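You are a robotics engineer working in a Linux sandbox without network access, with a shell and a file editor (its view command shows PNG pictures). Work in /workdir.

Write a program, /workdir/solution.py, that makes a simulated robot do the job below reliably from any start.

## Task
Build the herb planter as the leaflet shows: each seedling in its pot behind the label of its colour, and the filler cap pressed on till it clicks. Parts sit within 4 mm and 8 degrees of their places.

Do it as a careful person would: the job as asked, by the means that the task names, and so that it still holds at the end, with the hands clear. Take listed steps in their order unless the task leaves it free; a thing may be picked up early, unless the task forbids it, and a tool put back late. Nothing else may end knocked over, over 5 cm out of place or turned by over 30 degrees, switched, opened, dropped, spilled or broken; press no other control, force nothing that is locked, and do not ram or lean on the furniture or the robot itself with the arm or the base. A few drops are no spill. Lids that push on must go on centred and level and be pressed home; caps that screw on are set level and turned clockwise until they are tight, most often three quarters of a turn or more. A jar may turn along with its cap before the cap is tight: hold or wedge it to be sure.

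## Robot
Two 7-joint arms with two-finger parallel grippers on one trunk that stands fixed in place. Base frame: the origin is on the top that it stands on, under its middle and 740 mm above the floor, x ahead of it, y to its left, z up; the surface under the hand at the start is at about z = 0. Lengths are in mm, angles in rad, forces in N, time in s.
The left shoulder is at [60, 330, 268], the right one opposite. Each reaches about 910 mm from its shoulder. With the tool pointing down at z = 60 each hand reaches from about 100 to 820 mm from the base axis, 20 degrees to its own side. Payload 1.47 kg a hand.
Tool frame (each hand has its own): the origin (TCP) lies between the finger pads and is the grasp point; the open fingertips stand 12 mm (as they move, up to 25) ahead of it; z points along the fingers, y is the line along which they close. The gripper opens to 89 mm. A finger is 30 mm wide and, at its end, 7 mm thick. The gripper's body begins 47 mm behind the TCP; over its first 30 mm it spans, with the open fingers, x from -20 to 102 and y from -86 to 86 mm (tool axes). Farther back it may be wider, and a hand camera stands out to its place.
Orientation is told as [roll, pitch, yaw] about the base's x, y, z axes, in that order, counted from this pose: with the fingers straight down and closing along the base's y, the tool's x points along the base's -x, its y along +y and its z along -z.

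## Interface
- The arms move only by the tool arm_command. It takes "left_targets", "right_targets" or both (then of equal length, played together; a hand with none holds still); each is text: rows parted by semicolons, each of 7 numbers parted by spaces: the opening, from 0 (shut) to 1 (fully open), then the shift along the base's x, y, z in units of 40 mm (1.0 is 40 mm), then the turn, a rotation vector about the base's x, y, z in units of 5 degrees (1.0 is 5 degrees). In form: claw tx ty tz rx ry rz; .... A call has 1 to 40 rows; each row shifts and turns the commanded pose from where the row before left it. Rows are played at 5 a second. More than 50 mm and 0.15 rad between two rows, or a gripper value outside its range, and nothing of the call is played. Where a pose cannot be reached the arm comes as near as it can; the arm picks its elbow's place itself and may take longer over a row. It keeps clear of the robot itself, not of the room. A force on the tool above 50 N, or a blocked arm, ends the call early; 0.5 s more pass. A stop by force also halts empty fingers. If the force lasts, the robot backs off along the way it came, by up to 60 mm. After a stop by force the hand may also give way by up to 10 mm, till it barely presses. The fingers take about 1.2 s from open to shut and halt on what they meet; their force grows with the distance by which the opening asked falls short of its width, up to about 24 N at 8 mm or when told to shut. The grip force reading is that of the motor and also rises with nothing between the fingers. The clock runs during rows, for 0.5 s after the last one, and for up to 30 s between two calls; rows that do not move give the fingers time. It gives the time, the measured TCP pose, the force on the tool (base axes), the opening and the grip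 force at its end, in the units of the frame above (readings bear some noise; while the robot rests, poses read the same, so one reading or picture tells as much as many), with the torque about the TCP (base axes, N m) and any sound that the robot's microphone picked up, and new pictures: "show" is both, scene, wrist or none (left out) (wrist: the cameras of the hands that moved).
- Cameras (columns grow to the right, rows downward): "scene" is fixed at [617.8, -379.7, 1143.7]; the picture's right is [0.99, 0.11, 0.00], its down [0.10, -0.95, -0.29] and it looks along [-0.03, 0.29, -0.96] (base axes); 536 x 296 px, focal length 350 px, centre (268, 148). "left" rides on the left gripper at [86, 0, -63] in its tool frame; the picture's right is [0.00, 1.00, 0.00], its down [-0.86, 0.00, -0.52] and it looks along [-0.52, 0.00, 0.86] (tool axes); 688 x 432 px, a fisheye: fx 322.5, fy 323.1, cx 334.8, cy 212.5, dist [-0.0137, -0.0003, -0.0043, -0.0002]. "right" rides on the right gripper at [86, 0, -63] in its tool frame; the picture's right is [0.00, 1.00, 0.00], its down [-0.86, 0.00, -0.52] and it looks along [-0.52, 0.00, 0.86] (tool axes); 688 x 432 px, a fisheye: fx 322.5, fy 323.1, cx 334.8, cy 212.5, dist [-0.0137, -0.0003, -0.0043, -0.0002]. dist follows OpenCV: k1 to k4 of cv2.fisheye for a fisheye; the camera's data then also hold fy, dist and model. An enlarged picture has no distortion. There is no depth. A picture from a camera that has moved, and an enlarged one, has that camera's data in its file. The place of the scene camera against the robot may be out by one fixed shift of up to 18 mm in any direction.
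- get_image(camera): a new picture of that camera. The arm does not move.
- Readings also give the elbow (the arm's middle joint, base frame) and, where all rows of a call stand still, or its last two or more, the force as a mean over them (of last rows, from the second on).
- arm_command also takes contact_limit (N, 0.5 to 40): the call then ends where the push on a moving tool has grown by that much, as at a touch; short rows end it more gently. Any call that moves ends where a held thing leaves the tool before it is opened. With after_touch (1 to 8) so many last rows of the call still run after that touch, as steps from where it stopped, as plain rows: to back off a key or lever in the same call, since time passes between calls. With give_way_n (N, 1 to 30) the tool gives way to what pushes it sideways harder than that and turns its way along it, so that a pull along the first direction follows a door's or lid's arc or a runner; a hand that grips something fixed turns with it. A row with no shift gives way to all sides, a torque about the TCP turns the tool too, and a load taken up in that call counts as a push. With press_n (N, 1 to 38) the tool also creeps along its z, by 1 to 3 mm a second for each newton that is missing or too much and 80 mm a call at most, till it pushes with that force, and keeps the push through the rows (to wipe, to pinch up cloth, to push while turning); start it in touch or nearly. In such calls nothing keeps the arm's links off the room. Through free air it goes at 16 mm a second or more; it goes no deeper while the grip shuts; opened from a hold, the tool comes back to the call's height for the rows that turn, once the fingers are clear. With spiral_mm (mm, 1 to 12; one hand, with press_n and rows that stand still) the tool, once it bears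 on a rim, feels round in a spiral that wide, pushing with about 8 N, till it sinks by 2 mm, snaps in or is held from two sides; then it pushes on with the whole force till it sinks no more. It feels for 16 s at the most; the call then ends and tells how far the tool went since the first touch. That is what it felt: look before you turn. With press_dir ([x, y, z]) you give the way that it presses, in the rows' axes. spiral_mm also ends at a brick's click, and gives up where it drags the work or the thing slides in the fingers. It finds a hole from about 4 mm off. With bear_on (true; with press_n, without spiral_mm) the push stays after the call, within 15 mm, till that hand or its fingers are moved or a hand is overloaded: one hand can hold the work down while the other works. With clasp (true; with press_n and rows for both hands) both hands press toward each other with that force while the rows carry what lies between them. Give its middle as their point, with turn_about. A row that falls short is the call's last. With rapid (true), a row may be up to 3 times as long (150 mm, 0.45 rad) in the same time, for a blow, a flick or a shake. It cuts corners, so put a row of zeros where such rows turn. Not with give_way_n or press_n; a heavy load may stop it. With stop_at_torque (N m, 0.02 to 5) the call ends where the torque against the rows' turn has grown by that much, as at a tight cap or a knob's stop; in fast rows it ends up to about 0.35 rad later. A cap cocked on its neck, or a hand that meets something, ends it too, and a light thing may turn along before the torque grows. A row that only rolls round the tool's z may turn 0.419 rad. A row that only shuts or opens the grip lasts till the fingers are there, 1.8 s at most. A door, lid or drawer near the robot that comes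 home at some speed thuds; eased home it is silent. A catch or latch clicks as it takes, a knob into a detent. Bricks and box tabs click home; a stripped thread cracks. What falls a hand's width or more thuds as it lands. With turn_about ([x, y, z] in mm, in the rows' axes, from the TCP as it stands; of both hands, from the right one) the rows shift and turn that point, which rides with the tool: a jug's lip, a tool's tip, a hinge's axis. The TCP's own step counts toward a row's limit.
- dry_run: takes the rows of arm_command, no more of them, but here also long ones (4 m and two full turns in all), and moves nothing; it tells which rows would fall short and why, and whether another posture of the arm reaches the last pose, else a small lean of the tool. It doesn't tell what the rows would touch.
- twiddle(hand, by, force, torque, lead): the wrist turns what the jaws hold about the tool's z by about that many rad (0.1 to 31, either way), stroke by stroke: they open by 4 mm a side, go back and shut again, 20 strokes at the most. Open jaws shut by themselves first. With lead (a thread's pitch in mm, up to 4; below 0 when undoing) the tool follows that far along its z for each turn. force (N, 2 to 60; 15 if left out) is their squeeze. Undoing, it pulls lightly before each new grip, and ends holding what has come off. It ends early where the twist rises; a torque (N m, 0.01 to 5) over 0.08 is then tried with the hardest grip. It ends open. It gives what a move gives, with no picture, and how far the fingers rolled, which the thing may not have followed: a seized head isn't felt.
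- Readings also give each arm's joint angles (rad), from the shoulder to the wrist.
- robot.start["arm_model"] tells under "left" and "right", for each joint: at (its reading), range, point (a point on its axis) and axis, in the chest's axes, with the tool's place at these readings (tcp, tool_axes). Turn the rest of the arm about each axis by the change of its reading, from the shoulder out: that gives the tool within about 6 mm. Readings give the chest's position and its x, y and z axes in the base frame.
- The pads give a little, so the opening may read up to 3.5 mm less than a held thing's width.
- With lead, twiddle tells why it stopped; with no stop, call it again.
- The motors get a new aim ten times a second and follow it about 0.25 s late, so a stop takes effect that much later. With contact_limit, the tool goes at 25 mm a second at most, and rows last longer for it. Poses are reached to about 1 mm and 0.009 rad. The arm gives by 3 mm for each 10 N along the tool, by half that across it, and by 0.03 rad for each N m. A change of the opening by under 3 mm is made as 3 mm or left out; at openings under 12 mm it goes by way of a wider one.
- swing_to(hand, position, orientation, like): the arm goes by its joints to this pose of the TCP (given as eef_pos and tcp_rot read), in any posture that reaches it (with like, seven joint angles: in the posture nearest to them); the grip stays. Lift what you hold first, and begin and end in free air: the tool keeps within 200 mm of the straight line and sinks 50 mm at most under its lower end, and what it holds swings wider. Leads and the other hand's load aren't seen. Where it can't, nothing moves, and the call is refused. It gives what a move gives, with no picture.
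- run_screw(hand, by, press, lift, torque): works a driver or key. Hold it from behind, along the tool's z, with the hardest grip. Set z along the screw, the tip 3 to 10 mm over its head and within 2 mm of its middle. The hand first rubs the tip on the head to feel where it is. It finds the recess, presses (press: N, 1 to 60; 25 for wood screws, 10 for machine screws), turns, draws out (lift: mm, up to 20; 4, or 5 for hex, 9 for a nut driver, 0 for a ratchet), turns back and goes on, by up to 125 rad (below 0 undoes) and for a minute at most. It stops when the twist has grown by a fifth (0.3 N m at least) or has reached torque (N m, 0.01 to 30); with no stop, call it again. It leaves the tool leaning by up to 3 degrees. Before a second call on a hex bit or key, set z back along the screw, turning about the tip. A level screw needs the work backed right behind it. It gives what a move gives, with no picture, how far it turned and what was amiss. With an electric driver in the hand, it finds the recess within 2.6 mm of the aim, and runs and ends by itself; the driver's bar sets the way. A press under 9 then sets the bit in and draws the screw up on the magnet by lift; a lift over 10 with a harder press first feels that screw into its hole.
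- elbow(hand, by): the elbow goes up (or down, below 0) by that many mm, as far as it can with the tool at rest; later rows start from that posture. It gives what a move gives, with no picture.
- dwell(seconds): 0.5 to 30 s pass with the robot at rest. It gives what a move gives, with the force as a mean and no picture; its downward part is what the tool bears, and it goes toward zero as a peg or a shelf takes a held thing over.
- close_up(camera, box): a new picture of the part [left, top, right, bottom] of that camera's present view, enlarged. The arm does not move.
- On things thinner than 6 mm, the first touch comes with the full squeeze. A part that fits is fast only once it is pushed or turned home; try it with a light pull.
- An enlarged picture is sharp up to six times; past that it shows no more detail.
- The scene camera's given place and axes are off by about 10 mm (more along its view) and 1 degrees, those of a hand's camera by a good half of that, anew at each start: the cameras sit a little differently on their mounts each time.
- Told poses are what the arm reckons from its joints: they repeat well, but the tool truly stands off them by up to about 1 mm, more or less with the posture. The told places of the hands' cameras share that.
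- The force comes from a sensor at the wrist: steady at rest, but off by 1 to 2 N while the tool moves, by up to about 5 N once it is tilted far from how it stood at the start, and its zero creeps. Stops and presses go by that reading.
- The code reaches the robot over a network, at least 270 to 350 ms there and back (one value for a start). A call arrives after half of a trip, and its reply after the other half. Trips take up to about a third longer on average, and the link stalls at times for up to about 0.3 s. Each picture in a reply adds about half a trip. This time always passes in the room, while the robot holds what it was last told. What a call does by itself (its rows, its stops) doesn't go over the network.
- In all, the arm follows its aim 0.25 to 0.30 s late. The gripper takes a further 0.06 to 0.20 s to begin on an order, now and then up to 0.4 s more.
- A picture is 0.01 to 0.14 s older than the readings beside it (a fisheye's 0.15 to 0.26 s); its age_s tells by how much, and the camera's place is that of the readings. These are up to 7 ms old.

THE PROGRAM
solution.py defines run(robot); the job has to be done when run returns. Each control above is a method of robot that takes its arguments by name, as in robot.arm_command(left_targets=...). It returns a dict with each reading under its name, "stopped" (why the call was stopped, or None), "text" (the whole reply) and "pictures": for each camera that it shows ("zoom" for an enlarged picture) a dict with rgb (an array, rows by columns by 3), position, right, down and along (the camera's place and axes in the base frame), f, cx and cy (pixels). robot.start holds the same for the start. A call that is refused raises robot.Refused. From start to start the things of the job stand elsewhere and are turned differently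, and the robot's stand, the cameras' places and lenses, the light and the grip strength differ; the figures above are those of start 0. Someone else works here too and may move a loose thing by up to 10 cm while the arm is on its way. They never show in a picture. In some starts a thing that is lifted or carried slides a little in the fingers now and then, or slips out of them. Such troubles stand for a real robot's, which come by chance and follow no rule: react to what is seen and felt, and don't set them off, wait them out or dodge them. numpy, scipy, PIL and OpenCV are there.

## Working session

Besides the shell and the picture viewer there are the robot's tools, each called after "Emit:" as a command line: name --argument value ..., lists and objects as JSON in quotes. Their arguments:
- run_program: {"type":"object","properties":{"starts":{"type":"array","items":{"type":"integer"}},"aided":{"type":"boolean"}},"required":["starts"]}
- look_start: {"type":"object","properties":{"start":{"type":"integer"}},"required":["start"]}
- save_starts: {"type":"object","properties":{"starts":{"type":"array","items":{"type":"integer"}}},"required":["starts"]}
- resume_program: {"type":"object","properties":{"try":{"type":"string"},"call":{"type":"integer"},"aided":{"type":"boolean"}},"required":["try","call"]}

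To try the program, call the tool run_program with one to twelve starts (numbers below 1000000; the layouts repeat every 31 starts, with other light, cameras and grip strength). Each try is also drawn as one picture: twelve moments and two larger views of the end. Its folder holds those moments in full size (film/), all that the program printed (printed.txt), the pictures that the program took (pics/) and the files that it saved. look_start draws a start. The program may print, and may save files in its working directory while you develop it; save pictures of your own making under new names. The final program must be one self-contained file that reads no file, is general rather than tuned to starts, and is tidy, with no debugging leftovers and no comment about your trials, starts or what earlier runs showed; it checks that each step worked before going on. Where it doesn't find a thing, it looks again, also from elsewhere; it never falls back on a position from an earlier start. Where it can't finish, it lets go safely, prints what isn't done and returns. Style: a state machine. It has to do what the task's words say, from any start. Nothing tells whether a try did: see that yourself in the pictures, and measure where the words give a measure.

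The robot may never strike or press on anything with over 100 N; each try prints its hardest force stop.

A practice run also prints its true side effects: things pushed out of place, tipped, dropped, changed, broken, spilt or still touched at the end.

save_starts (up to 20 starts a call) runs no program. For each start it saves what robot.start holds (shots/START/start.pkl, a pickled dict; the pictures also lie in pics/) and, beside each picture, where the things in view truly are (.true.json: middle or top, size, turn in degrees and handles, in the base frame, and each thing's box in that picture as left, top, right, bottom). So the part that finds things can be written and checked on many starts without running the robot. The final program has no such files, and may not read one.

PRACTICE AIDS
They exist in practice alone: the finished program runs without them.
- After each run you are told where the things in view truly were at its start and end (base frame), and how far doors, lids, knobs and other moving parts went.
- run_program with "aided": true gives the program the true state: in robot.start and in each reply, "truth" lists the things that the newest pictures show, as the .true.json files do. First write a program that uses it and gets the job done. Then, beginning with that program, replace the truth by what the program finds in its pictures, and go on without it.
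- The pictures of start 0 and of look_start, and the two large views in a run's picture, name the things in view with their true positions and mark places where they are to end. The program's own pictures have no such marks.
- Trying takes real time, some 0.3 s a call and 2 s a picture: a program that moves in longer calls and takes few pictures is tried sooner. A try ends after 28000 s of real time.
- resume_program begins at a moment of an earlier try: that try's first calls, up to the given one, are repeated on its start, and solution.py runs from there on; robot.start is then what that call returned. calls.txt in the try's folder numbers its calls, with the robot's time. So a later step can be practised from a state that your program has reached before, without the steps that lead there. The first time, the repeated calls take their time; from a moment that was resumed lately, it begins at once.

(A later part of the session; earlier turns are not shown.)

```bash
cd /workdir/dev; cat src/30_shapes.py src/35_parts.py
```

```text
# ---------------------------------------------------------------------------------------------------- shapes

COLOURS = {  # ranges of hue (degrees), saturation and brightness (0 to 1)
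    'clay': ((2, 25), (0.36, 1), (0.12, 1)),
    'red': ((-18, 14), (0.25, 1), (0.15, 1)),
    'yellow': ((45, 75), (0.16, 1), (0.25, 1)),
    'green': ((78, 128), (0.25, 1), (0.10, 1)),
    'teal': ((170, 212), (0.14, 1), (0.08, 1)),
    'blue': ((198, 245), (0.20, 1), (0.12, 1)),
    'purple': ((265, 338), (0.14, 1), (0.08, 1)),
    'soil': ((-180, 180), (0, 1), (0, 0.40)),
    'white': ((-180, 180), (0, 0.085), (0.5, 1)),
    'pale': ((-180, 180), (0, 0.22), (0.3, 1)),
    'mat': ((100, 170), (0.10, 0.55), (0.15, 0.9)),
}
MATERIALS = ['air', 'glass', 'plain', *COLOURS]
OPAQUE = MATERIALS.index('plain')


class Shape:
    """A part's solid as a grid of coloured cells, and the edges that it shows. Its origin is the middle of its foot."""

    def __init__(self, length, width, height):
        self.size = np.array([length, width, height], float)
        self.cell, self.edge_step = (1.0, 3.0) if length > 100 else (0.5, 1.5)
        self.corner = self.size * (-0.5, -0.5, 0) - 2 * self.cell
        self.cells = np.zeros(np.ceil(self.size / self.cell).astype(int) + 4, np.uint8)
        index = np.indices(self.cells.shape, sparse=True)
        self.x, self.y, self.z = (start + (i + 0.5) * self.cell for start, i in zip(self.corner, index))
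        self.creases, self.flanks = [], []

    def line(self, start, end):
        """Points of a straight edge, each followed by the edge's direction."""
        way = np.subtract(end, start)
        count = int(norm(way) / self.edge_step) + 1
        return np.c_[start + (np.arange(count)[:, None] + 0.5) / count * way, np.tile(way / norm(way), (count, 1))]

    def ring(self, radius, z, x=0, y=0):
        angle = np.linspace(0, 2 * np.pi, int(max(20, 2 * np.pi * radius / self.edge_step)), endpoint=False)
        cos, sin = np.cos(angle), np.sin(angle)
        self.creases.append(np.c_[x + radius * cos, y + radius * sin, 0 * cos + z, -sin, cos, 0 * cos])
        return self

    def turned(self, material, profile, x=0, y=0, rounded=(), edged=True):
        """Adds a round piece from (radius, z) pairs; those listed in rounded show no crease. Air cuts away."""
        radii, heights = np.array(profile, float).T
        inside = np.hypot(self.x - x, self.y - y) < np.interp(self.z, heights, radii, left=0, right=0)
        self.cells[inside] = MATERIALS.index(material)
        for i, (radius, z) in enumerate(profile if edged else ()):
            if i not in rounded:
                self.ring(radius, z, x, y)
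            if i and material != 'air' and z - heights[i - 1] > 3:
                self.flanks.append((x, y, radii[i - 1], heights[i - 1], radius, z))
        return self

    def block(self, material, length, width, bottom, top, x=0, y=0, edges=('bottom', 'upright', 'top')):
        inside = (abs(self.x - x) < length / 2) & (abs(self.y - y) < width / 2) & (self.z > bottom) & (self.z < top)
        self.cells[inside] = MATERIALS.index(material)
        corners = [(x + i * length / 2, y + j * width / 2) for i, j in ((1, 1), (-1, 1), (-1, -1), (1, -1))]
        for a, b in zip(corners, corners[1:] + corners[:1]):
            ends = {'bottom': ((*a, bottom), (*b, bottom)), 'upright': ((*a, bottom), (*a, top)),
                    'top': ((*a, top), (*b, top))}
            self.creases += [self.line(*ends[name]) for name in edges]
        return self

    def edges(self, eye):
        """Points and directions of all creases, and of the round pieces' outlines as seen from the eye."""
        edges = list(self.creases)
        for x, y, r0, z0, r1, z1 in self.flanks:
            bearing = np.arctan2(eye[1] - y, eye[0] - x)
            cosine = (r0 + (r1 - r0) * (eye[2] - z0) / (z1 - z0)) / max(np.hypot(eye[0] - x, eye[1] - y), 1e-6)
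            for angle in bearing + np.arccos(cosine) * np.array([-1, 1]) if abs(cosine) < 1 else ():
                cos, sin = np.cos(angle), np.sin(angle)
                edges.append(self.line((x + r0 * cos, y + r0 * sin, z0), (x + r1 * cos, y + r1 * sin, z1)))
        return np.vstack(edges)

    @cached_property
    def core(self):
        return binary_erosion(self.cells > 0)

    def hides(self, points, eye):
        """Which of these points lie behind the shape itself."""
        rays = (eye - points) / norm(eye - points, axis=1, keepdims=True)
        steps = self.cell * np.r_[1.2:12:1.5, 13:90:3]
        index = ((points[:, None] + rays[:, None] * steps[:, None] - self.corner) / self.cell).astype(int)
        index = np.clip(index, 0, np.array(self.cells.shape) - 1)
        return self.core[index[..., 0], index[..., 1], index[..., 2]].any(axis=1)

    @cached_property
    def surface(self):
        """Points all over the shape in random order, each followed by its material's number."""
        solid = self.cells > 0
        index = np.random.default_rng(0).permutation(np.argwhere(solid & ~binary_erosion(solid)))
        return np.c_[self.corner + (index + 0.5) * self.cell, self.cells[tuple(index.T)]]

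    @cached_property
    def skin(self):
        """A few points of the surface for each of its colours."""
        found = {name: self.surface[self.surface[:, 3] == MATERIALS.index(name), :3][:300] for name in COLOURS}
        return {name: points for name, points in found.items() if len(points)}

    def bulk(self, count):
        return self.surface[:count, :3]


# ---------------------------------------------------------------------------------------------------- the parts

HERBS = {'green': -95, 'purple': -25, 'yellow': 45}  # the leaflet's order, with each herb's place along the deck
POT_ROW, LABEL_ROW = 14, -37
FILLER, GAUGE_HOLE = (104, -22), (104, 26)
LEDGE, DECK_TOP = 42.0, 6.0
LEANS = (0, 10, -10, 20, -20, 30, -30, 45, -45)
SIDE_LEANS = (45, -45, 60, -60, 90, -90, 115, -115, 135, -135)


def trough_shape():
    shape = Shape(272, 112, 48.6).block('teal', 272, 112, 0, 48.6)
    shape.block('air', 260, 100, LEDGE, 48.6, edges=('bottom', 'top'))
    shape.block('air', 250, 90, 4, LEDGE, edges=('top',))
    return shape.block('plain', 250, 90, 0, 4, edges=())


def deck_shape():
    shape = Shape(258, 98, 20).block('white', 258, 98, 0, DECK_TOP)
    for x in HERBS.values():
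        shape.turned('air', [(21, 0), (21, DECK_TOP)], x, POT_ROW)
        shape.block('plain', 19, 10, DECK_TOP, 20, x, LABEL_ROW, edges=('top',))
        shape.block('air', 13, 4, 0, 20, x, LABEL_ROW, edges=('top',))
    for place, outer, inner in ((FILLER, 11.7, 8.8), (GAUGE_HOLE, 8.6, 5.5)):
        shape.turned('plain', [(outer, DECK_TOP), (outer, 18.4)], *place)
        shape.turned('air', [(inner, 0), (inner, 17.4), (inner + 1, 18.4)], *place, rounded=(0, 2))
    return shape


def pot_shape():
    shape = Shape(49, 49, 40).turned('clay', [(18, 0), (20, 2), (20, 26), (24.5, 26), (24.5, 40)], rounded=(0, 2))
    return shape.turned('air', [(17, 4), (17, 38), (19, 40)], rounded=(0,))


def seedling_shape(colour):
    shape = Shape(32, 32, 68).turned('soil', [(13.5, 0), (16, 12), (16, 44.5), (14.5, 46)], rounded=(1, 3))
    return shape.turned(colour, [(3, 50), (10, 55), (11, 61), (7, 67)], edged=False)


def cloche_shape():
    shape = Shape(56, 56, 80).turned('glass', [(28, 0), (28, 52), (22, 61), (7, 66)], rounded=(2, 3))
    return shape.turned('teal', [(7, 66), (7, 78), (5, 80)], rounded=(2,))


def label_shape(colour):
    shape = Shape(38, 6, 42).block('plain', 12, 3, 0.7, 24.7, edges=('bottom', 'upright'))
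    return shape.block(colour, 37.8, 5.6, 24.7, 42)


def gauge_shape():
    shape = Shape(15, 15, 76).turned('plain', [(5, 0.5), (5, 40)], rounded=(1,))
    shape.turned('pale', [(7.5, 40), (7.5, 75)])
    return shape.turned('red', [(7.5, 42), (7.5, 54)])


def cap_shape():
    shape = Shape(26, 26, 19).turned('blue', [(6.8, 0), (8.3, 1.5), (8.3, 8)], rounded=(1, 2))
    return shape.turned('blue', [(13, 8), (13, 16.5), (10.5, 19)], rounded=(2,))


@dataclass
class Grip:
    """A way to hold a part: the tool's pose in the part's frame, the part's width there, and the openings to ask for."""
    pose: np.ndarray
    width: float
    wide: float
    shut: float
    cost: float


def grips(width, floor, waists=(), depth=12.0, place=np.eye(4), leans=LEANS, play=16.0, squeeze=None, cost=0.0):
    """Grips across this width, leaning about the line along which the fingers close.

    From above, the fingers come down to the part's height floor. A part that lies on its side they hold at one of
    the heights waists, reaching past its axis by depth. Without a squeeze they are told to shut.
    """
    tips = []
    for lean in leans:
        sin = np.sin(np.radians(lean))
        tips.append((lean, 10 * sin, floor + 14 * abs(sin), 0))
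    for waist, lean in product(waists, SIDE_LEANS):
        sin, cos = np.sin(np.radians(lean)), np.cos(np.radians(lean))
        tips.append((lean, np.sign(sin) * (depth - 14 * abs(cos)), waist - 11 * abs(sin) * np.sign(round(cos, 3)), 1))
    return [Grip(place @ tool_pose((x, 0, z), 0, lean) @ shift(z=-fingertip(width)), width, width + play,
                 width - squeeze if squeeze else 0.0, cost + extra) for lean, x, z, extra in tips]


@dataclass
class Rest:
    """A way in which a part may stand or lie, how far a guess at it may be off, and how unlikely it is."""
    pose: np.ndarray
    spread: tuple
    doubt: float
    bias: float = 0.0  # how much nearer to its foot its patch of colour is centred than when it stands


def rests(shape, tipped, yaws=(0,), sway=0.7, doubt=0.0, bias=0.0):
    centred = tipped @ shift(z=-shape.size[2] / 2)
    pose = shift(z=-carried(centred, shape.bulk(3000))[:, 2].min()) @ centred
    off = 3 + 0.025 * shape.size[0]
    turn = np.ptp(yaws) / len(yaws) / 2 + 0.01
    return [Rest(spin(z=yaw) @ pose, (off, off, 5, sway, sway, turn), doubt, bias) for yaw in yaws]


@dataclass(eq=False)
class Kind:
    """A sort of part. mark is the colour by which it is found; turns are the yaws that leave it looking the same."""
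    name: str
    shape: Shape
    mark: str
    turns: range
    grips: list
    rests: list
    count: int = 1
    stands: bool = True  # whether it stays upright on a bare top

    @cached_property
    def slants(self):
        """All the ways in which it may lean on something."""
        rolls = range(0, 180, 30) if len(self.turns) == 2 else (0,)
        return [Rest(spin(z=yaw) @ spin(y=tilt) @ spin(z=roll), (4, 4, 4, 7, 7, 7), 0.06) for tilt in range(0, 181, 20)
                for yaw in np.linspace(0, 360, 1 + int(18 * np.sin(np.radians(tilt))), endpoint=False) for roll in rolls]

    def nearest_turn(self, pose, other):
        """Of the poses that look the same as this one, that which is turned least from the other."""
        return min((pose @ spin(z=turn) for turn in self.turns), key=lambda turned: norm(turn_between(turned, other)))


def catalogue():
    half, full, flip = range(0, 180, 15), range(0, 360, 15), range(0, 360, 180)

    def round_kind(name, shape, mark, holds, tipped, **others):
        poses = rests(shape, spin()) + rests(shape, spin(), sway=8, doubt=0.03)
        for tip in tipped:
            poses += rests(shape, spin(y=tip), full[::2] if tip < 180 else (0,), sway=2, doubt=0.05)
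        return Kind(name, shape, mark, full, holds, poses, **others)

    trough, deck = trough_shape(), deck_shape()
    wall, web = shift(y=-50.5), shift((HERBS['purple'] + HERBS['yellow']) / 2, POT_ROW)
    by_wall = [grip for yaw in flip for grip in grips(11, 8, place=wall @ spin(z=yaw), leans=(0,), play=25)]
    by_web = [grip for yaw in (90, 270) for floor, cost in ((-5, 0), (1.5, 3))
              for grip in grips(28, floor, place=web @ spin(z=yaw), leans=(0,), play=30, cost=cost)]
    by_knob_or_glass = grips(14, 66, play=20) + grips(56, 32, (36, 14), cost=1.0)
    kinds = [Kind('trough', trough, 'teal', flip, by_wall, rests(trough, spin(), half, sway=2.5)),
             Kind('deck', deck, 'white', range(1), by_web, []),
             round_kind('pot', pot_shape(), 'clay', grips(49, 28.5, (33,)), (80, 180), count=3),
             round_kind('cloche', cloche_shape(), 'teal', by_knob_or_glass, (90,), count=3),
             round_kind('gauge', gauge_shape(), 'red', grips(15, 54, (60,), 6, play=20), (90,), stands=False),
             round_kind('cap', cap_shape(), 'blue', grips(26, 9.3, (13,), 9), (54, 90, 180))]
    gently = grips(32, 34, (32, 18), squeeze=3.0) + grips(32, 38, leans=(0,), squeeze=3.0, cost=2.0)
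    by_sides = grips(38, 27, (33,), 2, place=spin(z=90))
    by_faces = grips(5.6, 29, (33,), -4, play=14, cost=2.0)
    by_ends = [grip for yaw in flip for grip in grips(41.3, -2, place=shift(z=21.3) @ spin(x=90) @ spin(z=yaw), cost=1.0)]
    for colour in HERBS:
        seedling, label = seedling_shape(colour), label_shape(colour)
        poses = rests(label, spin(), half) + rests(label, spin(x=88), full, sway=2, doubt=0.05, bias=7)
        kinds += [round_kind(colour + ' seedling', seedling, colour, gently, (90,)),
                  Kind(colour + ' label', label, colour, flip, by_sides + by_faces + by_ends, poses, stands=False)]
    return {kind.name: kind for kind in kinds}


@dataclass
class Step:
    """One part of the leaflet: its seat in the frame of what carries it, and how deep that lies under its mouth."""
    kind: Kind
    carrier: Kind
    seat: np.ndarray
    depth: float
    part: 'Part' = None
    tries: int = 0
    inspected: bool = False
    failed: tuple = ()  # poses of the hand in which a grip came to nothing


def leaflet(kinds):
    deck = kinds['deck']
    steps = [Step(kinds['trough'], None, np.eye(4), 0), Step(deck, kinds['trough'], shift(z=LEDGE), 6.6)]
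    steps += [Step(kinds['pot'], deck, shift(x, POT_ROW, -20), 26) for x in HERBS.values()]
    steps += [Step(kinds[colour + ' seedling'], deck, shift(x, POT_ROW, -16), 36) for colour, x in HERBS.items()]
    steps += [Step(kinds['cloche'], deck, shift(x, POT_ROW, DECK_TOP), 14) for x in HERBS.values()]
    steps += [Step(kinds[colour + ' label'], deck, shift(x, LABEL_ROW, DECK_TOP), 14) for colour, x in HERBS.items()]
    steps += [Step(kinds['gauge'], deck, shift(*GAUGE_HOLE, -21.7), 40)]
    return steps + [Step(kinds['cap'], deck, shift(*FILLER, 10.4), 9)]
```

```bash
cd /workdir/dev; cat src/40_view.py
```

```text
# ---------------------------------------------------------------------------------------------------- pictures

EDGE_BLURS = (1.0, 2.5, 6.0)
STRAY = 0.005       # what it counts against a pose to lie one spread from the guess
CANNOT_TELL = 0.45  # the agreement of a colour that is hidden or too dark
SURE = 0.52         # the score that leaves no doubt of a match


class View:
    """One picture of a wrist camera."""

    def __init__(self, arm, picture, load=None):
        self.arm, self.rgb, self.opening, self.load = arm, picture['rgb'], arm.width, load
        self.focal, self.centre = np.array([picture['f'], picture['fy']]), np.array([picture['cx'], picture['cy']])
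        self.lens = np.r_[picture['dist'][::-1], 1]
        axes = Rotation.from_matrix(np.array([picture['right'], picture['down'], picture['along']]).T).as_matrix()
        self.told = frame(picture['position'], axes)
        self.tool = self.told @ inv(CAMERA_MOUNT)

    @property
    def camera(self):
        return self.told @ self.arm.mount_error

    def forget(self):
        """Drops what was worked out before the camera's mount and colour cast were known."""
        for name in ('clear', 'beyond_load', 'colours', 'edge_maps'):
            self.__dict__.pop(name, None)

    @property
    def eye(self):
        return self.camera[:3, 3]

    def project(self, points):
        camera = self.camera
        local = (points - camera[:3, 3]) @ camera[:3, :3]
        radius = np.hypot(local[..., 0], local[..., 1]) + 1e-9
        angle = np.minimum(np.arctan2(radius, local[..., 2]), 1.5)
        return local[..., :2] * (angle * np.polyval(self.lens, angle ** 2) / radius)[..., None] * self.focal + self.centre

    def point_at(self, pixel, height):
        """Where the ray through a pixel comes down to this height."""
        offset = (pixel - self.centre) / self.focal
        radius = angle = norm(offset) + 1e-9
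        for _ in range(5):
            angle = radius / np.polyval(self.lens, angle ** 2)
        ray = self.camera[:3, :3] @ np.r_[np.sin(angle) * offset / radius, np.cos(angle)]
        return self.eye + (height - self.eye[2]) * ray / min(ray[2], -0.05)

    def scale_at(self, point):
        """Pixels for each millimetre."""
        return self.focal[0] / norm(point - self.eye)

    def read(self, image, pixels):
        index = np.clip(pixels + 0.5, 0, np.array(image.shape[1::-1]) - 1).astype(int)
        return image[index[..., 1], index[..., 0]]

    @cached_property
    def clear(self):
        """The pixels that show the room, not the lens's rim or the fingers."""
        mask = np.zeros(self.rgb.shape[:2], np.uint8)
        cv2.circle(mask, tuple(self.centre.astype(int).tolist()), int(self.focal[0] * 1.02), 1, -1)
        for piece in finger_pieces(self.opening):
            cv2.fillConvexPoly(mask, self.hull(carried(self.tool, piece)), 0)
        return cv2.erode(mask, np.ones((7, 7), np.uint8), borderValue=0)

    @cached_property
    def beyond_load(self):
        """The clear pixels that the held part doesn't cover."""
        mask = self.clear.copy()
        if self.load is not None:
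            cv2.fillConvexPoly(mask, self.hull(carried(self.tool, self.load)), 0)
        return cv2.erode(mask, np.ones((3, 3), np.uint8))

    def hull(self, points):
        return cv2.convexHull(self.project(points).round().astype(np.int32))

    @cached_property
    def colours(self):
        """For each colour, how well each pixel agrees with it (0 to 1)."""
        balanced = np.clip(cv2.GaussianBlur(self.rgb, (0, 0), 0.7) * self.arm.white_balance / 255, 0, 1)
        hue, saturation, value = cv2.split(cv2.cvtColor(balanced.astype(np.float32), cv2.COLOR_RGB2HSV))

        def within(values, low, high, softness):
            return np.clip(0.5 + np.minimum(values - low, high - values) / softness, 0, 1)

        maps = {}
        for name, (hues, saturations, values) in COLOURS.items():
            middle, half = np.mean(hues), np.ptp(hues) / 2
            agrees = within(abs((hue - middle + 180) % 360 - 180), -9, half + 9 * (half >= 180), 6)
            for channel, (low, high) in ((saturation, saturations), (value, values)):
                agrees = agrees * within(channel, low - (low == 0), high + (high == 1), 0.08)
            maps[name] = (agrees * self.clear).astype(np.float32)
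        maps['yellow'][self.rgb[..., 0] > 249] *= CANNOT_TELL  # glaring wood looks yellow too
        maps['teal'] = np.maximum(maps['teal'], CANNOT_TELL * self.clear * (value < 0.14), dtype=np.float32)
        return maps

    @cached_property
    def edge_maps(self):
        """Thin edges as vectors of twice their normal's angle, blurred by each of EDGE_BLURS."""
        image = cv2.GaussianBlur(self.rgb.astype(np.float32), (0, 0), 0.8)
        dx, dy = cv2.Sobel(image, -1, 1, 0), cv2.Sobel(image, -1, 0, 1)
        thin = cv2.Canny((4 * dx).astype(np.int16), (4 * dy).astype(np.int16), 40, 70, L2gradient=True) > 0
        xx, yy, xy = (dx * dx).sum(2), (dy * dy).sum(2), (dx * dy).sum(2)
        vectors = np.dstack([xx - yy, 2 * xy]) * (thin * self.clear / (xx + yy + 1500))[..., None]
        maps = [cv2.GaussianBlur(vectors.astype(np.float32), (0, 0), blur) * blur * 2.5 for blur in EDGE_BLURS]
        return [m / np.maximum(1, norm(m, axis=2, keepdims=True)) for m in maps]


def blobs(mask):
    """Middle and area (of the convex hull, in pixels) of each patch in a mask."""
    mask = cv2.morphologyEx(mask, cv2.MORPH_CLOSE, np.ones((3, 3), np.uint8))
    for contour in cv2.findContours(mask, cv2.RETR_EXTERNAL, cv2.CHAIN_APPROX_SIMPLE)[0]:
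        moments = cv2.moments(cv2.convexHull(contour))
        if moments['m00'] > 12:
            yield np.array([moments['m10'], moments['m01']]) / moments['m00'], moments['m00']


class Outline:
    """The edges and colours that a view should show of a shape that is near this pose."""

    def __init__(self, view, shape, pose, visible):
        self.view = view
        self.scale = view.scale_at(carried(pose, [shape.size * (0, 0, 0.5)])[0])
        eye = carried(inv(pose), [view.eye])[0]
        edges = shape.edges(eye)
        edges = edges[~shape.hides(edges[:, :3], eye)]
        seen = visible(view, carried(pose, edges[:, :3]))
        self.share = seen.mean() if len(seen) else 0.0
        self.points = edges[seen, :3]
        along = (view.project(carried(pose, self.points + 0.1 * edges[seen, 3:]))
                 - view.project(carried(pose, self.points))) * 10
        self.lengths = np.minimum(norm(along, axis=1) * shape.edge_step, 4) + 1e-9
        angle = np.arctan2(along[:, 0], -along[:, 1])
        self.normals, self.doubled = np.c_[np.cos(angle), np.sin(angle)], np.c_[np.cos(2 * angle), np.sin(2 * angle)]
        self.weight = self.lengths.sum()
        self.skin = {}
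        for colour, points in shape.skin.items():
            points = points[~shape.hides(points, eye)]
            points = points[visible(view, carried(pose, points))]
            if len(points) > 8:
                self.skin[colour] = points
        self.targets = self.trust = None

    def edge_score(self, poses, level=0):
        vectors = self.view.read(self.view.edge_maps[level], self.view.project(carried(poses, self.points)))
        return (vectors * self.doubled).sum(-1) @ self.lengths / self.weight

    def colour_score(self, poses):
        scores = [self.view.read(self.view.colours[colour], self.view.project(carried(poses, points))).mean(-1)
                  for colour, points in self.skin.items()]
        return np.prod(scores, axis=0) ** (1 / len(scores)) if scores else CANNOT_TELL

    def snap(self, pose, gate):
        """Finds for each edge point the picture's edge that lies across from it, within about gate pixels."""
        offsets = np.arange(-int(5 * gate + 4), int(5 * gate + 5)) / 2
        pixels = self.view.project(carried(pose, self.points))
        across = pixels[:, None] + self.normals[:, None] * offsets[:, None]
        image, sideways = self.view.rgb.astype(np.float32), self.normals[:, None, ::-1] * (-1, 1)
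        profile = sum(cv2.remap(image, (across + k * sideways).astype(np.float32), None, cv2.INTER_CUBIC)
                      for k in (-1, 0, 1)) / 3
        strength = 2 * norm(gaussian_filter1d(profile, 1.6, axis=1, order=1, mode='nearest'), axis=2)
        before, here, after = strength[:, :-2], strength[:, 1:-1], strength[:, 2:]
        peaks = (here > before) & (here >= after) & (here > 2)
        merit = peaks * np.sqrt(here) * np.exp(-0.5 * (offsets[1:-1] / gate) ** 2)
        best = np.arange(len(merit)), merit.argmax(axis=1)
        fine = (before - after)[best] / np.minimum((before + after - 2 * here)[best], -1e-9) / 4
        offset = offsets[1:-1][best[1]] + np.clip(fine, -0.5, 0.5)
        self.targets = pixels + self.normals * offset[:, None]
        trust = peaks[best] * np.minimum(here[best] / 15, 1) * self.lengths / 25 / (1 + (offset / gate) ** 2)
        self.trust = np.sqrt(trust) / max(0.4, 0.15 * self.scale)

    def misses(self, pose):
        """How far the edge points lie from the edges found for them, weighted by trust."""
        return ((self.view.project(carried(pose, self.points)) - self.targets) * self.normals).sum(1) * self.trust


@dataclass
class Match:
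    """A pose of a part, and how well edges and colours agree with it (0 to 1)."""
    pose: np.ndarray
    edges: float = 0.0
    colours: float = 0.0
    doubt: float = 0.0
    views: int = 0

    @property
    def score(self):
        return 0.7 * self.edges + 0.3 * self.colours - self.doubt

    @property
    def good(self):
        """Whether it may be taken for the part, if that is known to be near."""
        return (self.edges > 0.3 and self.colours > 0.35) or (self.edges > 0.48 and self.colours > 0.12)

    @property
    def telling(self):
        """Whether it may be taken for a part that could be anywhere."""
        return self.edges > 0.3 and self.colours > 0.35 and (self.score > SURE or self.views > 1)


def outlines_of(shape, pose, views, visible):
    outlines = [Outline(view, shape, pose, visible) for view in views]
    return [outline for outline in outlines if len(outline.points) > (15 if outline.share > 0.2 else 50)]


def agreement(outlines, poses, level=0):
    """Edge and colour scores over all outlines; little to be seen gives a low score."""
    total = sum(outline.weight for outline in outlines) + 10
    return (sum(outline.weight * outline.edge_score(poses, level) for outline in outlines) / total,
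            sum(outline.weight * outline.colour_score(poses) for outline in outlines) / total)


def fit(shape, guess, spread, views, visible, axes=np.eye(3), trusted=True):
    """The pose near the guess that agrees best with the views.

    spread tells how far the guess may be off: shifts along the axes and turns about them.
    """
    middle = carried(guess, [shape.size * (0, 0, 0.5)])[0]
    spread, chance = np.array(spread, float), np.random.default_rng(0)

    def poses_at(x):
        poses = np.tile(guess, (len(x), 1, 1))
        turns = Rotation.from_rotvec(x[:, 3:] * spread[3:] @ axes.T, degrees=True).as_matrix()
        poses[:, :3, :3] = turns @ guess[:3, :3]
        poses[:, :3, 3] = turns @ (guess[:3, 3] - middle) + middle + x[:, :3] * spread[:3] @ axes.T
        return poses

    def sample():
        x, scatter, outlines = np.zeros(6), np.eye(6), []
        lever = spread * np.r_[1, 1, 1, [np.radians(norm(shape.size) / 4)] * 3]
        for attempt in range(9):
            if attempt % 3 == 0:
                outlines = outlines_of(shape, poses_at(x[None])[0], views, visible)
            pixels = np.sqrt(np.diag(scatter) @ lever ** 2 / 3) * max([outline.scale for outline in outlines], default=0)
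            if pixels < 0.8:
                break
            trials = np.vstack([x, chance.multivariate_normal(x, scatter, 150)])
            edges, colours = agreement(outlines, poses_at(trials), np.searchsorted((2.5, 7), pixels))
            best = trials[np.argsort(STRAY * (trials ** 2).sum(1) - edges - 0.6 * colours)[:12]]
            x, scatter = best.mean(0), 0.8 * np.cov(best.T) + 0.2 * scatter
        return x

    def settle(x):
        outlines = []
        for attempt, gate in enumerate((2.5, 2.0, 1.5, 1.2, 1.0, 0.8, 0.8)):
            pose = poses_at(x[None])[0]
            if attempt % 3 == 0:
                outlines = outlines_of(shape, pose, views, visible)
            for outline in outlines:
                outline.snap(pose, gate)
            x = improve(lambda y: np.concatenate([y] + [o.misses(poses_at(y[None])[0]) for o in outlines]), x)
        pose = poses_at(x[None])[0]
        return Match(pose, *agreement(outlines, pose), STRAY * x @ x, len(outlines))

    starts = [np.zeros(6)] * trusted + [sample()]
    return max(map(settle, starts), key=lambda match: match.score)


def white_balance(pixels):
    """The gains that make these pixels grey, leaving out dark and glaring ones."""
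    pixels = pixels[(pixels.min(axis=1) > 140) & (pixels.max(axis=1) < 246)].astype(float)
    return 1 / np.median(pixels / pixels.mean(axis=1, keepdims=True), axis=0) if len(pixels) > 30 else np.ones(3)


def improve(residuals, x):
    """One Gauss-Newton step."""
    here = residuals(x)
    slopes = np.array([residuals(x + 1e-4 * unit) - here for unit in np.eye(len(x))]).T / 1e-4
    return x - np.linalg.lstsq(slopes, here, rcond=None)[0]


def calibrate(arm, shape, seen, visible):
    """Finds how the camera truly sits on its mount from views of one part, given with the pose that each showed."""
    outlines, poses = [Outline(view, shape, pose, visible) for view, pose in seen.items()], list(seen.values())
    for outline, pose in zip(outlines, poses):
        outline.snap(pose, 1.0)
    mount_error, x = arm.mount_error, np.zeros(12)

    def apply(y):
        arm.mount_error = mount_error @ shift(*y[:3]) @ spin(*y[3:6])
        return poses[-1] @ shift(*y[6:9]) @ spin(*y[9:])

    def residuals(y):
        pose = apply(y)
        return np.concatenate([y[:3] / 4, y[3:6] / 0.5] + [outline.misses(pose) for outline in outlines])

    for gate in (None, None, 1.5, 1.0, 0.8):
        for outline in outlines if gate else ():
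            outline.snap(apply(x), gate)
        x = improve(residuals, x)
    pose = apply(x)
    return Match(pose, *agreement(outlines, pose))
```

```bash
cd /workdir/dev; cat src/50_room.py
```

```text
# ---------------------------------------------------------------------------------------------------- the room

MAP_CORNER, MAP_SIZE = np.array([-100, -560]), (1050, 1000)  # the area within the arms' reach, in cells of 1 mm
BOARD_TOP, TALL = 10.0, 330.0


class Heights:
    """How high things stand over each place of the table."""

    def __init__(self, grid):
        self.grid = grid

    @staticmethod
    def cells(points):
        index = np.clip(points[..., :2] - MAP_CORNER, 0, np.array(MAP_SIZE) - 1).astype(int)
        return index[..., 0], index[..., 1]

    def grown(self, margin):
        disc = cv2.getStructuringElement(cv2.MORPH_ELLIPSE, (2 * margin + 1,) * 2)
        return Heights(cv2.dilate(self.grid, disc))

    def gaps(self, points):
        """How far each point is above what stands under it."""
        return points[..., 2] - self.grid[self.cells(points)]


@dataclass(eq=False)
class Part:
    kind: Kind
    pose: np.ndarray
    score: float = 1.0
    placed: bool = False

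    @property
    def middle(self):
        return carried(self.pose, [self.kind.shape.size * (0, 0, 0.5)])[0]

    @property
    def lowest(self):
        return carried(self.pose, self.kind.shape.bulk(3000))[:, 2].min()

    def overlaps(self, other):
        return norm(self.middle - other.middle) < 0.7 * self.kind.shape.size[:2].max()

    def may_rest_on(self, heights):
        """Whether the part neither hangs in the air nor is sunk into other things."""
        gaps = heights.gaps(carried(self.pose, self.kind.shape.bulk(300)))
        return gaps.min() < 30 and (gaps < -7).mean() < 0.2

    def covers(self, view, pixel):
        """Whether the part shows its colour at this pixel."""
        hull = view.hull(carried(self.pose, self.kind.shape.skin[self.kind.mark]))
        return cv2.pointPolygonTest(hull, pixel.tolist(), True) > -3


def beside_fingers(view, points):
    return view.read(view.clear, view.project(points)) > 0


def in_the_open(view, points):
    return view.read(view.beyond_load, view.project(points)) > 0


class Room:
    """What the pictures have shown of the table and the parts on it."""

    def __init__(self, arm, idle_arm):
        self.parts, self.idle_arm = [], idle_arm.shoulder[:2]
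        self.lost = []      # parts that were not where the map had them
        self.phantoms = []  # those of them that may never have been there
        self.fixed = np.zeros(MAP_SIZE, np.float32)
        for place, radius in (((0, 0), 45), (arm.shoulder[:2], 55), (self.idle_arm, 55)):
            self.mark(place, radius, TALL)

    def mark(self, place, radius, height):
        """Notes something round that stays where it is."""
        cv2.circle(self.fixed, tuple(int(c) for c in (place - MAP_CORNER)[::-1]), radius, height, -1)

    def of_kind(self, kind):
        return [part for part in self.parts if part.kind is kind]

    def loose(self, kind):
        return [part for part in self.of_kind(kind) if not part.placed]

    def heights(self, without=None):
        grid = self.fixed.copy()
        for part in self.parts:
            if part is not without:
                points = carried(part.pose, part.kind.shape.surface[:, :3])
                np.maximum.at(grid, Heights.cells(points), points[:, 2].astype(np.float32))
        return Heights(grid)

    def sight(self, without=None):
        """A test of which points a view can show, with the other parts standing in the way."""
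        heights, steps = self.heights(without), np.arange(2.0, 130, 2.5)[:, None]

        def visible(view, points):
            rays = (view.eye - points) / norm(view.eye - points, axis=1, keepdims=True)
            marched = points[:, None] + rays[:, None] * steps
            hidden = (heights.gaps(marched) < -1) & (heights.grid[Heights.cells(marched)] > 0)
            return in_the_open(view, points) & ~hidden.any(axis=1)

        return visible

    @staticmethod
    def ground_picture(views, measure, cell, height=0):
        """The mean over the views of some measure of their pixels, laid on a level plane."""
        x, y = np.indices(np.array(MAP_SIZE) // cell) * cell + MAP_CORNER[:, None, None]
        ground, total, weights = np.dstack([x, y, 0 * x + height]), 0, 1e-6
        for view in views:
            pixels = view.project(ground)
            weight = view.read(view.clear, pixels) * np.maximum(view.eye[2] / norm(ground - view.eye, axis=2) - 0.4, 0)
            total, weights = total + weight * view.read(measure(view), pixels), weights + weight
        return total / weights

    def find_deck(self, shape, views, height, tilts, cell=3):
        """The best match for the deck, tried both ways round where its bright plate fits the table's picture best."""
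        bright = self.ground_picture(views, lambda view: view.rgb.min(axis=2), cell, height + DECK_TOP)
        plate = np.pad(shape.cells[2:-2:cell, 2:-2:cell, 4] > 0, 4).astype(np.float32)
        side, guesses, visible = int(norm(bright.shape)), [], self.sight()
        grain = np.random.default_rng(0).normal(0, 8, (side, side))  # keeps blank areas from matching
        for yaw in range(0, 360, 5):
            corner = shift(*MAP_CORNER + np.array(MAP_SIZE) / 2) @ spin(z=yaw) @ shift(*[-side * cell / 2] * 2)
            turned = affine_transform(bright, corner[:2, :2], (corner[:2, 3] - MAP_CORNER) / cell, (side, side), order=1)
            likeness = cv2.matchTemplate((turned + grain).astype(np.float32), plate, cv2.TM_CCOEFF_NORMED)
            index = np.unravel_index(likeness.argmax(), likeness.shape)
            guesses.append((likeness.max(), corner @ shift(*(index + np.array(plate.shape) / 2) * cell, height)))
        pose = max(guesses, key=lambda guess: guess[0])[1]
        seen_in = best_views(shape, pose, views, visible, count=2)
        return max((fit(shape, pose @ spin(z=turn) @ spin(x=tilt), (6, 6, 8, 4, 3, 3), [view], visible)
                    for turn, tilt, view in product((0, 180), tilts, seen_in)), key=lambda match: match.edges)

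    def find_mat(self, views, cell=3):
        """The pose of the green work mat, or None."""
        mask = (self.ground_picture(views, lambda view: view.colours['mat'], cell) > 0.5).astype(np.uint8)
        cells = np.argwhere(cv2.morphologyEx(mask, cv2.MORPH_OPEN, np.ones((9, 9), np.uint8)))
        if len(cells) * cell ** 2 < 150 ** 2:
            return None
        middle, sides, yaw = cv2.minAreaRect((cells * cell + MAP_CORNER).astype(np.float32))
        return shift(*middle) @ spin(z=(yaw + 90 * (sides[0] < sides[1]) + 90) % 180 - 90)

    def find_stand(self, views, mat, cell=5):
        """Marks large pale things, such as the leaflet's stand, as tall; wood and board are warmer in colour."""
        def paleness(view):
            balanced = cv2.GaussianBlur(view.rgb, (0, 0), 1.5) * view.arm.white_balance
            return 1 - (balanced[..., 0] - balanced[..., 2]) / np.maximum(balanced.max(axis=2), 1)

        mask = (self.ground_picture(views, paleness, cell) > 0.885).astype(np.uint8)
        mask = cv2.morphologyEx(mask, cv2.MORPH_OPEN, np.ones((3, 3), np.uint8))
        known = [mat[:2, 3]] + [part.middle[:2] for part in self.parts]
        for contour in cv2.findContours(mask, cv2.RETR_EXTERNAL, cv2.CHAIN_APPROX_SIMPLE)[0]:
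            hull = cv2.convexHull(contour) * cell
            outside = [cv2.pointPolygonTest(hull, (place - MAP_CORNER)[::-1].tolist(), False) < 0 for place in known]
            if cv2.contourArea(hull) > 200 ** 2 and all(outside):
                cv2.fillConvexPoly(self.fixed, hull, TALL)

    def over_deck(self, spot):
        """The deck, if this spot is on it or close beside it."""
        for part in self.parts:
            if part.kind.name == 'deck' and (abs(carried(inv(part.pose), [spot])[0, :2]) < (190, 110)).all():
                return part
        return None

    def strange(self, view, colour):
        """A mask of the pixels that show this colour where no part of the map should."""
        rows, columns = np.array(view.rgb.shape[:2]) // 3 + 1
        nearest = np.full((rows, columns), 9999)  # twice the distance of what is seen there, odd if of another colour
        for part in self.parts if any(colour in part.kind.shape.skin for part in self.parts) else ():
            surface = part.kind.shape.surface[:int(200 * part.kind.shape.size[0])]
            surface = surface[surface[:, 3] >= OPAQUE]
            points = carried(part.pose, surface[:, :3])
            column, row = np.clip(view.project(points) / 3, 0, (columns - 1, rows - 1)).astype(int).T
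            depth = norm(points - view.eye, axis=1).astype(int)
            np.minimum.at(nearest, (row, column), 2 * depth + (surface[:, 3] != MATERIALS.index(colour)))
        known = np.kron(nearest % 2 == 0, np.ones((3, 3), np.uint8))[:view.rgb.shape[0], :view.rgb.shape[1]]
        return (view.colours[colour] > 0.5) * view.beyond_load * (1 - cv2.dilate(known, np.ones((5, 5), np.uint8)))

    def resting(self, kind, view, pixel, area):
        """Guesses for a part that shows as this patch of its colour, and rests flat on table, board or deck."""
        deck, mark = self.over_deck(view.point_at(pixel, 40)), kind.shape.skin[kind.mark]
        supports = [BOARD_TOP / 2] + ([deck.pose[2, 3] + DECK_TOP] if deck else [])
        for support, rest in product(supports, kind.rests):
            anchor = carried(rest.pose, mark - (0, 0, rest.bias)).mean(axis=0)
            pose = shift(*view.point_at(pixel, support + anchor[2]) - anchor) @ rest.pose
            if 0.2 < area / (cv2.contourArea(view.hull(carried(pose, mark))) + 1) < 2.0:
                yield replace(rest, pose=pose)

    def leaning(self, kind, views, around, cell=3):
        """For the places in free space where the views agree best on the kind's colour: guesses at all slants."""
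        grid = np.moveaxis(np.mgrid[-150:150:cell, -150:150:cell, 1:140:cell], 0, -1) + around * (1, 1, 0)
        heights, visible, mark = self.heights(), self.sight(), kind.shape.skin[kind.mark]
        shown = np.array([view.read(view.colours[kind.mark], view.project(grid)) for view in views])
        likely = ((shown > 0.5).sum(axis=0) > 1) & (heights.grown(2).gaps(grid) > 1)
        votes, size = np.zeros(likely.shape), np.ptp(mark, axis=0).max()
        votes[likely] = sum(visible(view, grid[likely]) * (s[likely] - 0.6) for view, s in zip(views, shown))
        votes = gaussian_filter(np.maximum(votes, 0), size / cell / 4, mode='constant')
        for _ in range(4):
            if votes.max() > 0.03:
                place = grid.reshape(-1, 3)[votes.argmax()]
                note('patch', kind.name, place, round(votes.max(), 2))
                votes[norm(grid - place, axis=-1) < size] = 0
                guesses = [replace(rest, pose=shift(*place - carried(rest.pose, mark).mean(axis=0)) @ rest.pose)
                           for rest in kind.slants]
                yield [guess for guess in guesses if Part(kind, guess.pose).may_rest_on(heights)]

    @staticmethod
    def identify(kind, guesses, sifting, views, visible):
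        """The part that fits best, beginning at these guesses. They are first sifted in a few of the views."""
        sifted, best = [], Match(np.eye(4))
        for guess in guesses:
            edges, colours = agreement(outlines_of(kind.shape, guess.pose, sifting, in_the_open), guess.pose, 1)
            sifted.append((edges + colours / 2 - 3 * guess.doubt, guess))
        for rank, (promise, guess) in enumerate(sorted(sifted, key=lambda entry: -entry[0])[:2 + 2 * len(sifting)]):
            if promise < 0.08 or (rank >= len(sifting) and best.score < 0.2):
                break
            seen_in = best_views(kind.shape, guess.pose, views, visible, sifting[0])
            match = fit(kind.shape, guess.pose, guess.spread, seen_in, visible, trusted=False)
            best = max(best, replace(match, doubt=guess.doubt), key=lambda m: m.score)
        return Part(kind, best.pose, best.score) if best.telling else None

    def sightings(self, kind, views, wanted, around=None):
        """The parts of this kind that these views show and the map lacks; round a given spot, also leaning ones."""
        visible, heights, found = self.sight(), self.heights(), []

        def sure(score):
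            return [part for part in found if part.score > score]

        def consider(guesses, sifting):
            part = self.identify(kind, guesses, sifting, views, visible)
            if part and self.has_room_for(part, heights) and not any(map(part.overlaps, sure(part.score))):
                found[:] = [other for other in found if not other.overlaps(part)] + [part]

        for view in views:
            for pixel, area in blobs(self.strange(view, kind.mark)):
                spot = view.point_at(pixel, 30)[:2] - MAP_CORNER
                within = (spot > 90).all() and (spot < np.array(MAP_SIZE) - 50).all()
                if within and len(sure(SURE)) < wanted and not any(part.covers(view, pixel) for part in sure(SURE)):
                    consider(self.resting(kind, view, pixel, area), [view])
        for guesses in () if around is None else self.leaning(kind, views, around):
            if len(sure(SURE + 0.05)) < wanted:
                consider(guesses, views[:3])
        note('search', kind.name, wanted, len(views), [(p.middle.round(), round(tilt_of(p.pose)), round(p.score, 2)) for p in found])
        return sorted(found, key=lambda part: -part.score)[:wanted]

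    def missing(self, kind):
        return kind.count - len(self.of_kind(kind))

    def search(self, kind, views, around=None):
        """Adds to the map the parts of this kind that it lacks and that these views show."""
        if self.missing(kind) and kind.name == 'deck':
            ways = [(18, (0,))] + [(height, range(-24, 25, 12)) for height in (25, 45) if around is not None]
            match = max((self.find_deck(kind.shape, views, *way) for way in ways), key=lambda m: m.edges)
            note('deck', pr(match.pose), round(match.edges, 2))
            self.parts += [Part(kind, match.pose)] * int(match.edges > 0.5)
        elif self.missing(kind):
            self.parts += self.sightings(kind, views, self.missing(kind), around)

    def strike_off(self, part):
        """Takes a part off the map, to be looked for anew. If it was never seen plainly, it may have been nothing."""
        self.parts.remove(part)
        self.lost.append(part)
        if part.score < SURE:
            self.phantoms.append(part)

    def has_room_for(self, part, heights):
        """Whether a part may truly be where it seems to be."""
        others = self.parts if part.score > SURE else self.parts + self.phantoms
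        taken = any(other.kind is part.kind and other.overlaps(part) for other in others)
        plausible = part.score > SURE or part.may_rest_on(heights)
        return plausible and not taken and self.fixed[Heights.cells(part.middle)] < TALL

    def measure(self, part, views, spread, guess=None):
        return fit(part.kind.shape, part.pose if guess is None else guess, spread, views, self.sight(without=part))

    def locate(self, part, views):
        """Measures a loose part. A small one that is nearly level on table or board is taken to stand flat on it."""
        free, flats = self.measure(part, views, (2.5, 2.5, 2, 2.5, 2.5, 2)), []
        pose = part.pose if tilt_of(part.pose) < 7 else free.pose
        sight = Part(part.kind, pose).middle - views[-1].eye
        for height in (0, BOARD_TOP) if part.kind.shape.size[0] < 100 and tilt_of(pose) < 7 else ():
            step = height - pose[2, 3]
            if abs(step) < 14:
                guess = levelled(shift(*sight * step / sight[2]) @ pose, height)
                flats.append(self.measure(part, views, (2.5, 2.5, 0.4, 0.1, 0.1, 2), guess))
                flats[-1].doubt += 0.008 * max(0, abs(step) - 2)
        flat = max(flats, key=lambda match: match.score, default=free)
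        note('free', pr(free.pose), round(free.score, 2), 'flat', [(round(m.pose[2, 3]), round(m.score, 2)) for m in flats])
        return flat if flat.score > free.score - (0.14 if flat.edges > 0.5 else 0.08) else free

    def move(self, part, pose):
        """Updates a part's pose; the parts of the planter move together."""
        change = pose @ inv(part.pose)
        for other in self.parts:
            if other is part or (part.placed and other.placed):
                other.pose = change @ other.pose

    def refresh(self, view, but=None):
        """Looks anew for the loose parts that this view should show, but doesn't."""
        for part in [part for part in self.parts if not part.placed and part is not but]:
            outline = Outline(view, part.kind.shape, part.pose, in_the_open)
            if outline.share < 0.7 or outline.scale < 0.8 or self.shows(outline, part):
                continue
            outline = Outline(view, part.kind.shape, part.pose, self.sight(without=part))
            if outline.share > 0.7 and part.kind.mark in outline.skin and not self.shows(outline, part):
                note('gone', part.kind.name, part.middle.round(), outline.edge_score(part.pose, 1), outline.colour_score(part.pose))
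                self.strike_off(part)
                self.search(part.kind, [view])

    @staticmethod
    def shows(outline, part):
        return outline.edge_score(part.pose, 1) + outline.colour_score(part.pose) > 0.5


def best_views(shape, pose, views, visible, first=None, count=3):
    """The few views that show most of a shape at this pose."""
    def worth(view):
        points = carried(pose, shape.bulk(60) + (0, 0, 1))
        return np.inf if view is first else visible(view, points).mean() ** 2 * view.scale_at(points[0])

    return sorted(views, key=worth, reverse=True)[:count]
```

```bash
cd /workdir/dev; cat src/60_plan.py
```

```text
# ---------------------------------------------------------------------------------------------------- planning

CLEARANCE = 14.0        # between what moves and what it passes
FREE_LEVEL = 105.0      # an empty hand crosses the table above all loose parts
CARRY_LEVEL = 36.0      # a load passes above the board and its holders
SAFE_LEVEL = 230.0
LOOK_HEIGHT = 85.0
MOST_LEAN = 62.0
BERTHS = {(0, 0, -130): 165, (86, 0, -63): 120}  # how far these points of the hand keep from the idle arm's column


@dataclass
class Plan:
    """How a part is to be moved: the tool's pose in the part's frame, and the part's pose at the end."""
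    grip: Grip
    hold: np.ndarray
    goal: np.ndarray
    cost: float


class Planner:
    """Chooses grips and ways among all things but the part that is handled."""

    def __init__(self, arm, room, part=None):
        self.arm, self.part, self.idle_arm = arm, part, room.idle_arm
        self.heights = room.heights(without=part)
        self.tight, self.loose = self.heights.grown(2), self.heights.grown(8)
        low = Heights(np.where(self.heights.grid < TALL, self.heights.grid, 0)).grown(int(CLEARANCE))
        self.wide = Heights(np.maximum(low.grid, self.tight.grid))

    def rise(self, tool, hand, ground):
        """How far the hand must be raised from this pose to stand clear."""
        points = carried(tool, hand)
        return max(0.0, 1 - self.tight.gaps(points).min(), ground + 1 - points[:, 2].min())

    def stance(self, tool, hand, ground, allowance):
        """What speaks against this pose of the hand; infinite where it can't be taken."""
        lean = tilt_of(tool @ HAND_DOWN)
        cost = self.arm.strain(tool) + lean / 40 + max(0, lean - 47) / 4 if lean < MOST_LEAN else np.inf
        rise = self.rise(tool, hand, ground) if cost < np.inf else np.inf
        if rise > allowance:
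            return np.inf
        crowding = (self.loose.gaps(carried(tool, hand)) + rise < 0).sum()
        sight = np.linspace(carried(tool, [(12, 0, 45)])[0], (tool @ CAMERA_MOUNT)[:3, 3], 30)[8:] + (0, 0, 20)
        blind = self.heights.gaps(sight).min() < 0
        nearness = max(0, *list(BERTHS.values()) - norm(carried(tool, list(BERTHS))[:, :2] - self.idle_arm, axis=1))
        return cost + rise / 5 + min(crowding / 30, 2) + 2 * blind + nearness / 4 + 12 * abs(tool[2, 1])

    def plans(self, goals, drop):
        """All ways to bring the part to one of these poses, the best first; it may be let go that far above it."""
        part, found = self.part, []
        turns = [spin(z=turn) for turn in part.kind.turns]
        for grip in part.kind.grips:
            hand = hand_points(grip.width, grip.wide)
            ends = [(goal @ turn, Part(part.kind, goal).lowest) for goal in goals for turn in turns]
            ends = [(self.stance(end @ grip.pose, hand, min(ground, BOARD_TOP), drop), end) for end, ground in ends]
            ends = [(cost, end) for cost, end in ends if cost < np.inf]
            for turn in turns if ends else ():
                take = part.pose @ turn @ grip.pose
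                cost = grip.cost + self.stance(take, hand, min(part.lowest, BOARD_TOP), 2.5)
                if cost < np.inf:
                    cost, end = min(((cost + more + norm(turn_between(take, end @ grip.pose)) / 200, end)
                                     for more, end in ends), key=lambda option: option[0])
                    found.append(Plan(grip, turn @ grip.pose, end @ inv(turn), cost))
        return sorted(found, key=lambda plan: plan.cost)

    def detour(self, spots, seat, failed):
        """A plan to stand the part up on one of the spots, else to lay it down where it can be taken better."""
        kind, crowded = self.part.kind, self.heights.grown(30)
        free = [spot for spot in spots if crowded.gaps(carried(spot, kind.shape.bulk(300))).min() > -1]
        upright = free if kind.stands else []
        plan = self.first_feasible(self.plans(upright, 2), failed)
        if plan is None:
            lying = [rest.pose for rest in kind.rests if 70 < tilt_of(rest.pose) < 110]
            poses = [spot @ pose for spot in free[:2] + free[2:][-1:] for pose in lying[::len(lying) // 13 + 1]]
            plan = self.first_feasible(self.plans(self.handiest(poses, [seat] + upright[:1]), 2), failed)
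        return plan

    def handiest(self, poses, goals):
        """Of these poses of the part, the few from which it can best be brought to one of the goals."""
        part, costs = self.part, []
        for pose in poses:
            self.part = Part(part.kind, pose)
            costs.append(min([plan.cost for plan in self.plans(goals, 2)], default=np.inf))
        self.part = part
        return [poses[i] for i in np.argsort(costs)[:8] if costs[i] < np.inf]

    def first_feasible(self, plans, failed):
        """The first of these plans that the arm finds within its reach; the likes of failed grips are skipped."""
        refused = list(failed)
        for plan in plans:
            take, leave = self.part.pose @ plan.hold, plan.goal @ plan.hold
            unlike = [norm(turn_between(take, other)) + distance(take, other) > 25 for other in refused]
            if len(refused) < 30 and all(unlike):
                load = carried(inv(plan.hold), self.part.kind.shape.bulk(1500))
                way = self.route(self.arm.pose, shift(z=LOOK_HEIGHT) @ take, plan.grip.wide) + [take]
                if self.arm.can_follow(way + self.route(take, leave, plan.grip.width, load)):
                    return plan
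                note('refused', 'cost %.1f' % plan.cost, pr(take @ HAND_DOWN), pr(leave @ HAND_DOWN))
                refused.append(take)
        return None

    def shove(self, wall, length):
        """A pose of the shut hand against this wall of the trough, from which it can push it that far; or None."""
        hand, options = hand_points(0), []
        for along, lean, yaw in product(range(-100, 101, 20), (0, 20, 40), range(0, 360, 90)):
            touch = wall @ shift(16, along, 36) @ spin(y=lean) @ tool_pose((0, 0, fingertip(0)), yaw)
            poses = [shift(*wall[:3, 0] * ahead) @ touch for ahead in (8, 0)]
            if abs(carried(inv(self.part.pose), [touch[:3, 3]])[0, :2] / self.part.kind.shape.size[:2]).min() < 0.42:
                options.append((sum(self.stance(pose, hand, 0, 0) for pose in poses) + abs(along) / 15, poses))
        for cost, (start, touch) in sorted(options, key=lambda option: option[0])[:10]:
            way = self.route(self.arm.pose, start, 0) + [shift(*wall[:3, 0] * -length) @ touch]
            if cost < np.inf and self.arm.can_follow(way):
                return touch
        return None

    def route(self, start, goal, opening, load=None):
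        """Poses from start to goal: straight up, across as low as is safe, and straight down."""
        track = self.arm.track(start, goal)
        moving = hand_points(opening) if load is None else np.vstack([hand_points(opening), load])
        level = FREE_LEVEL if load is None else CARRY_LEVEL
        needed = []
        for pose in track:
            points = carried(pose, moving)
            needed.append(pose[2, 3] + max(0, CLEARANCE - self.wide.gaps(points).min(), level - points[:, 2].min()))
        apart = abs(np.subtract.outer(*[np.arange(len(track))] * 2))
        levels = (np.array(needed) - 18 * np.maximum(apart - 1, 0)).max(axis=1)
        way = [shift(z=z - pose[2, 3]) @ pose for z, pose in zip(levels, track)]
        return [way[0], *way, way[-1], goal]
```

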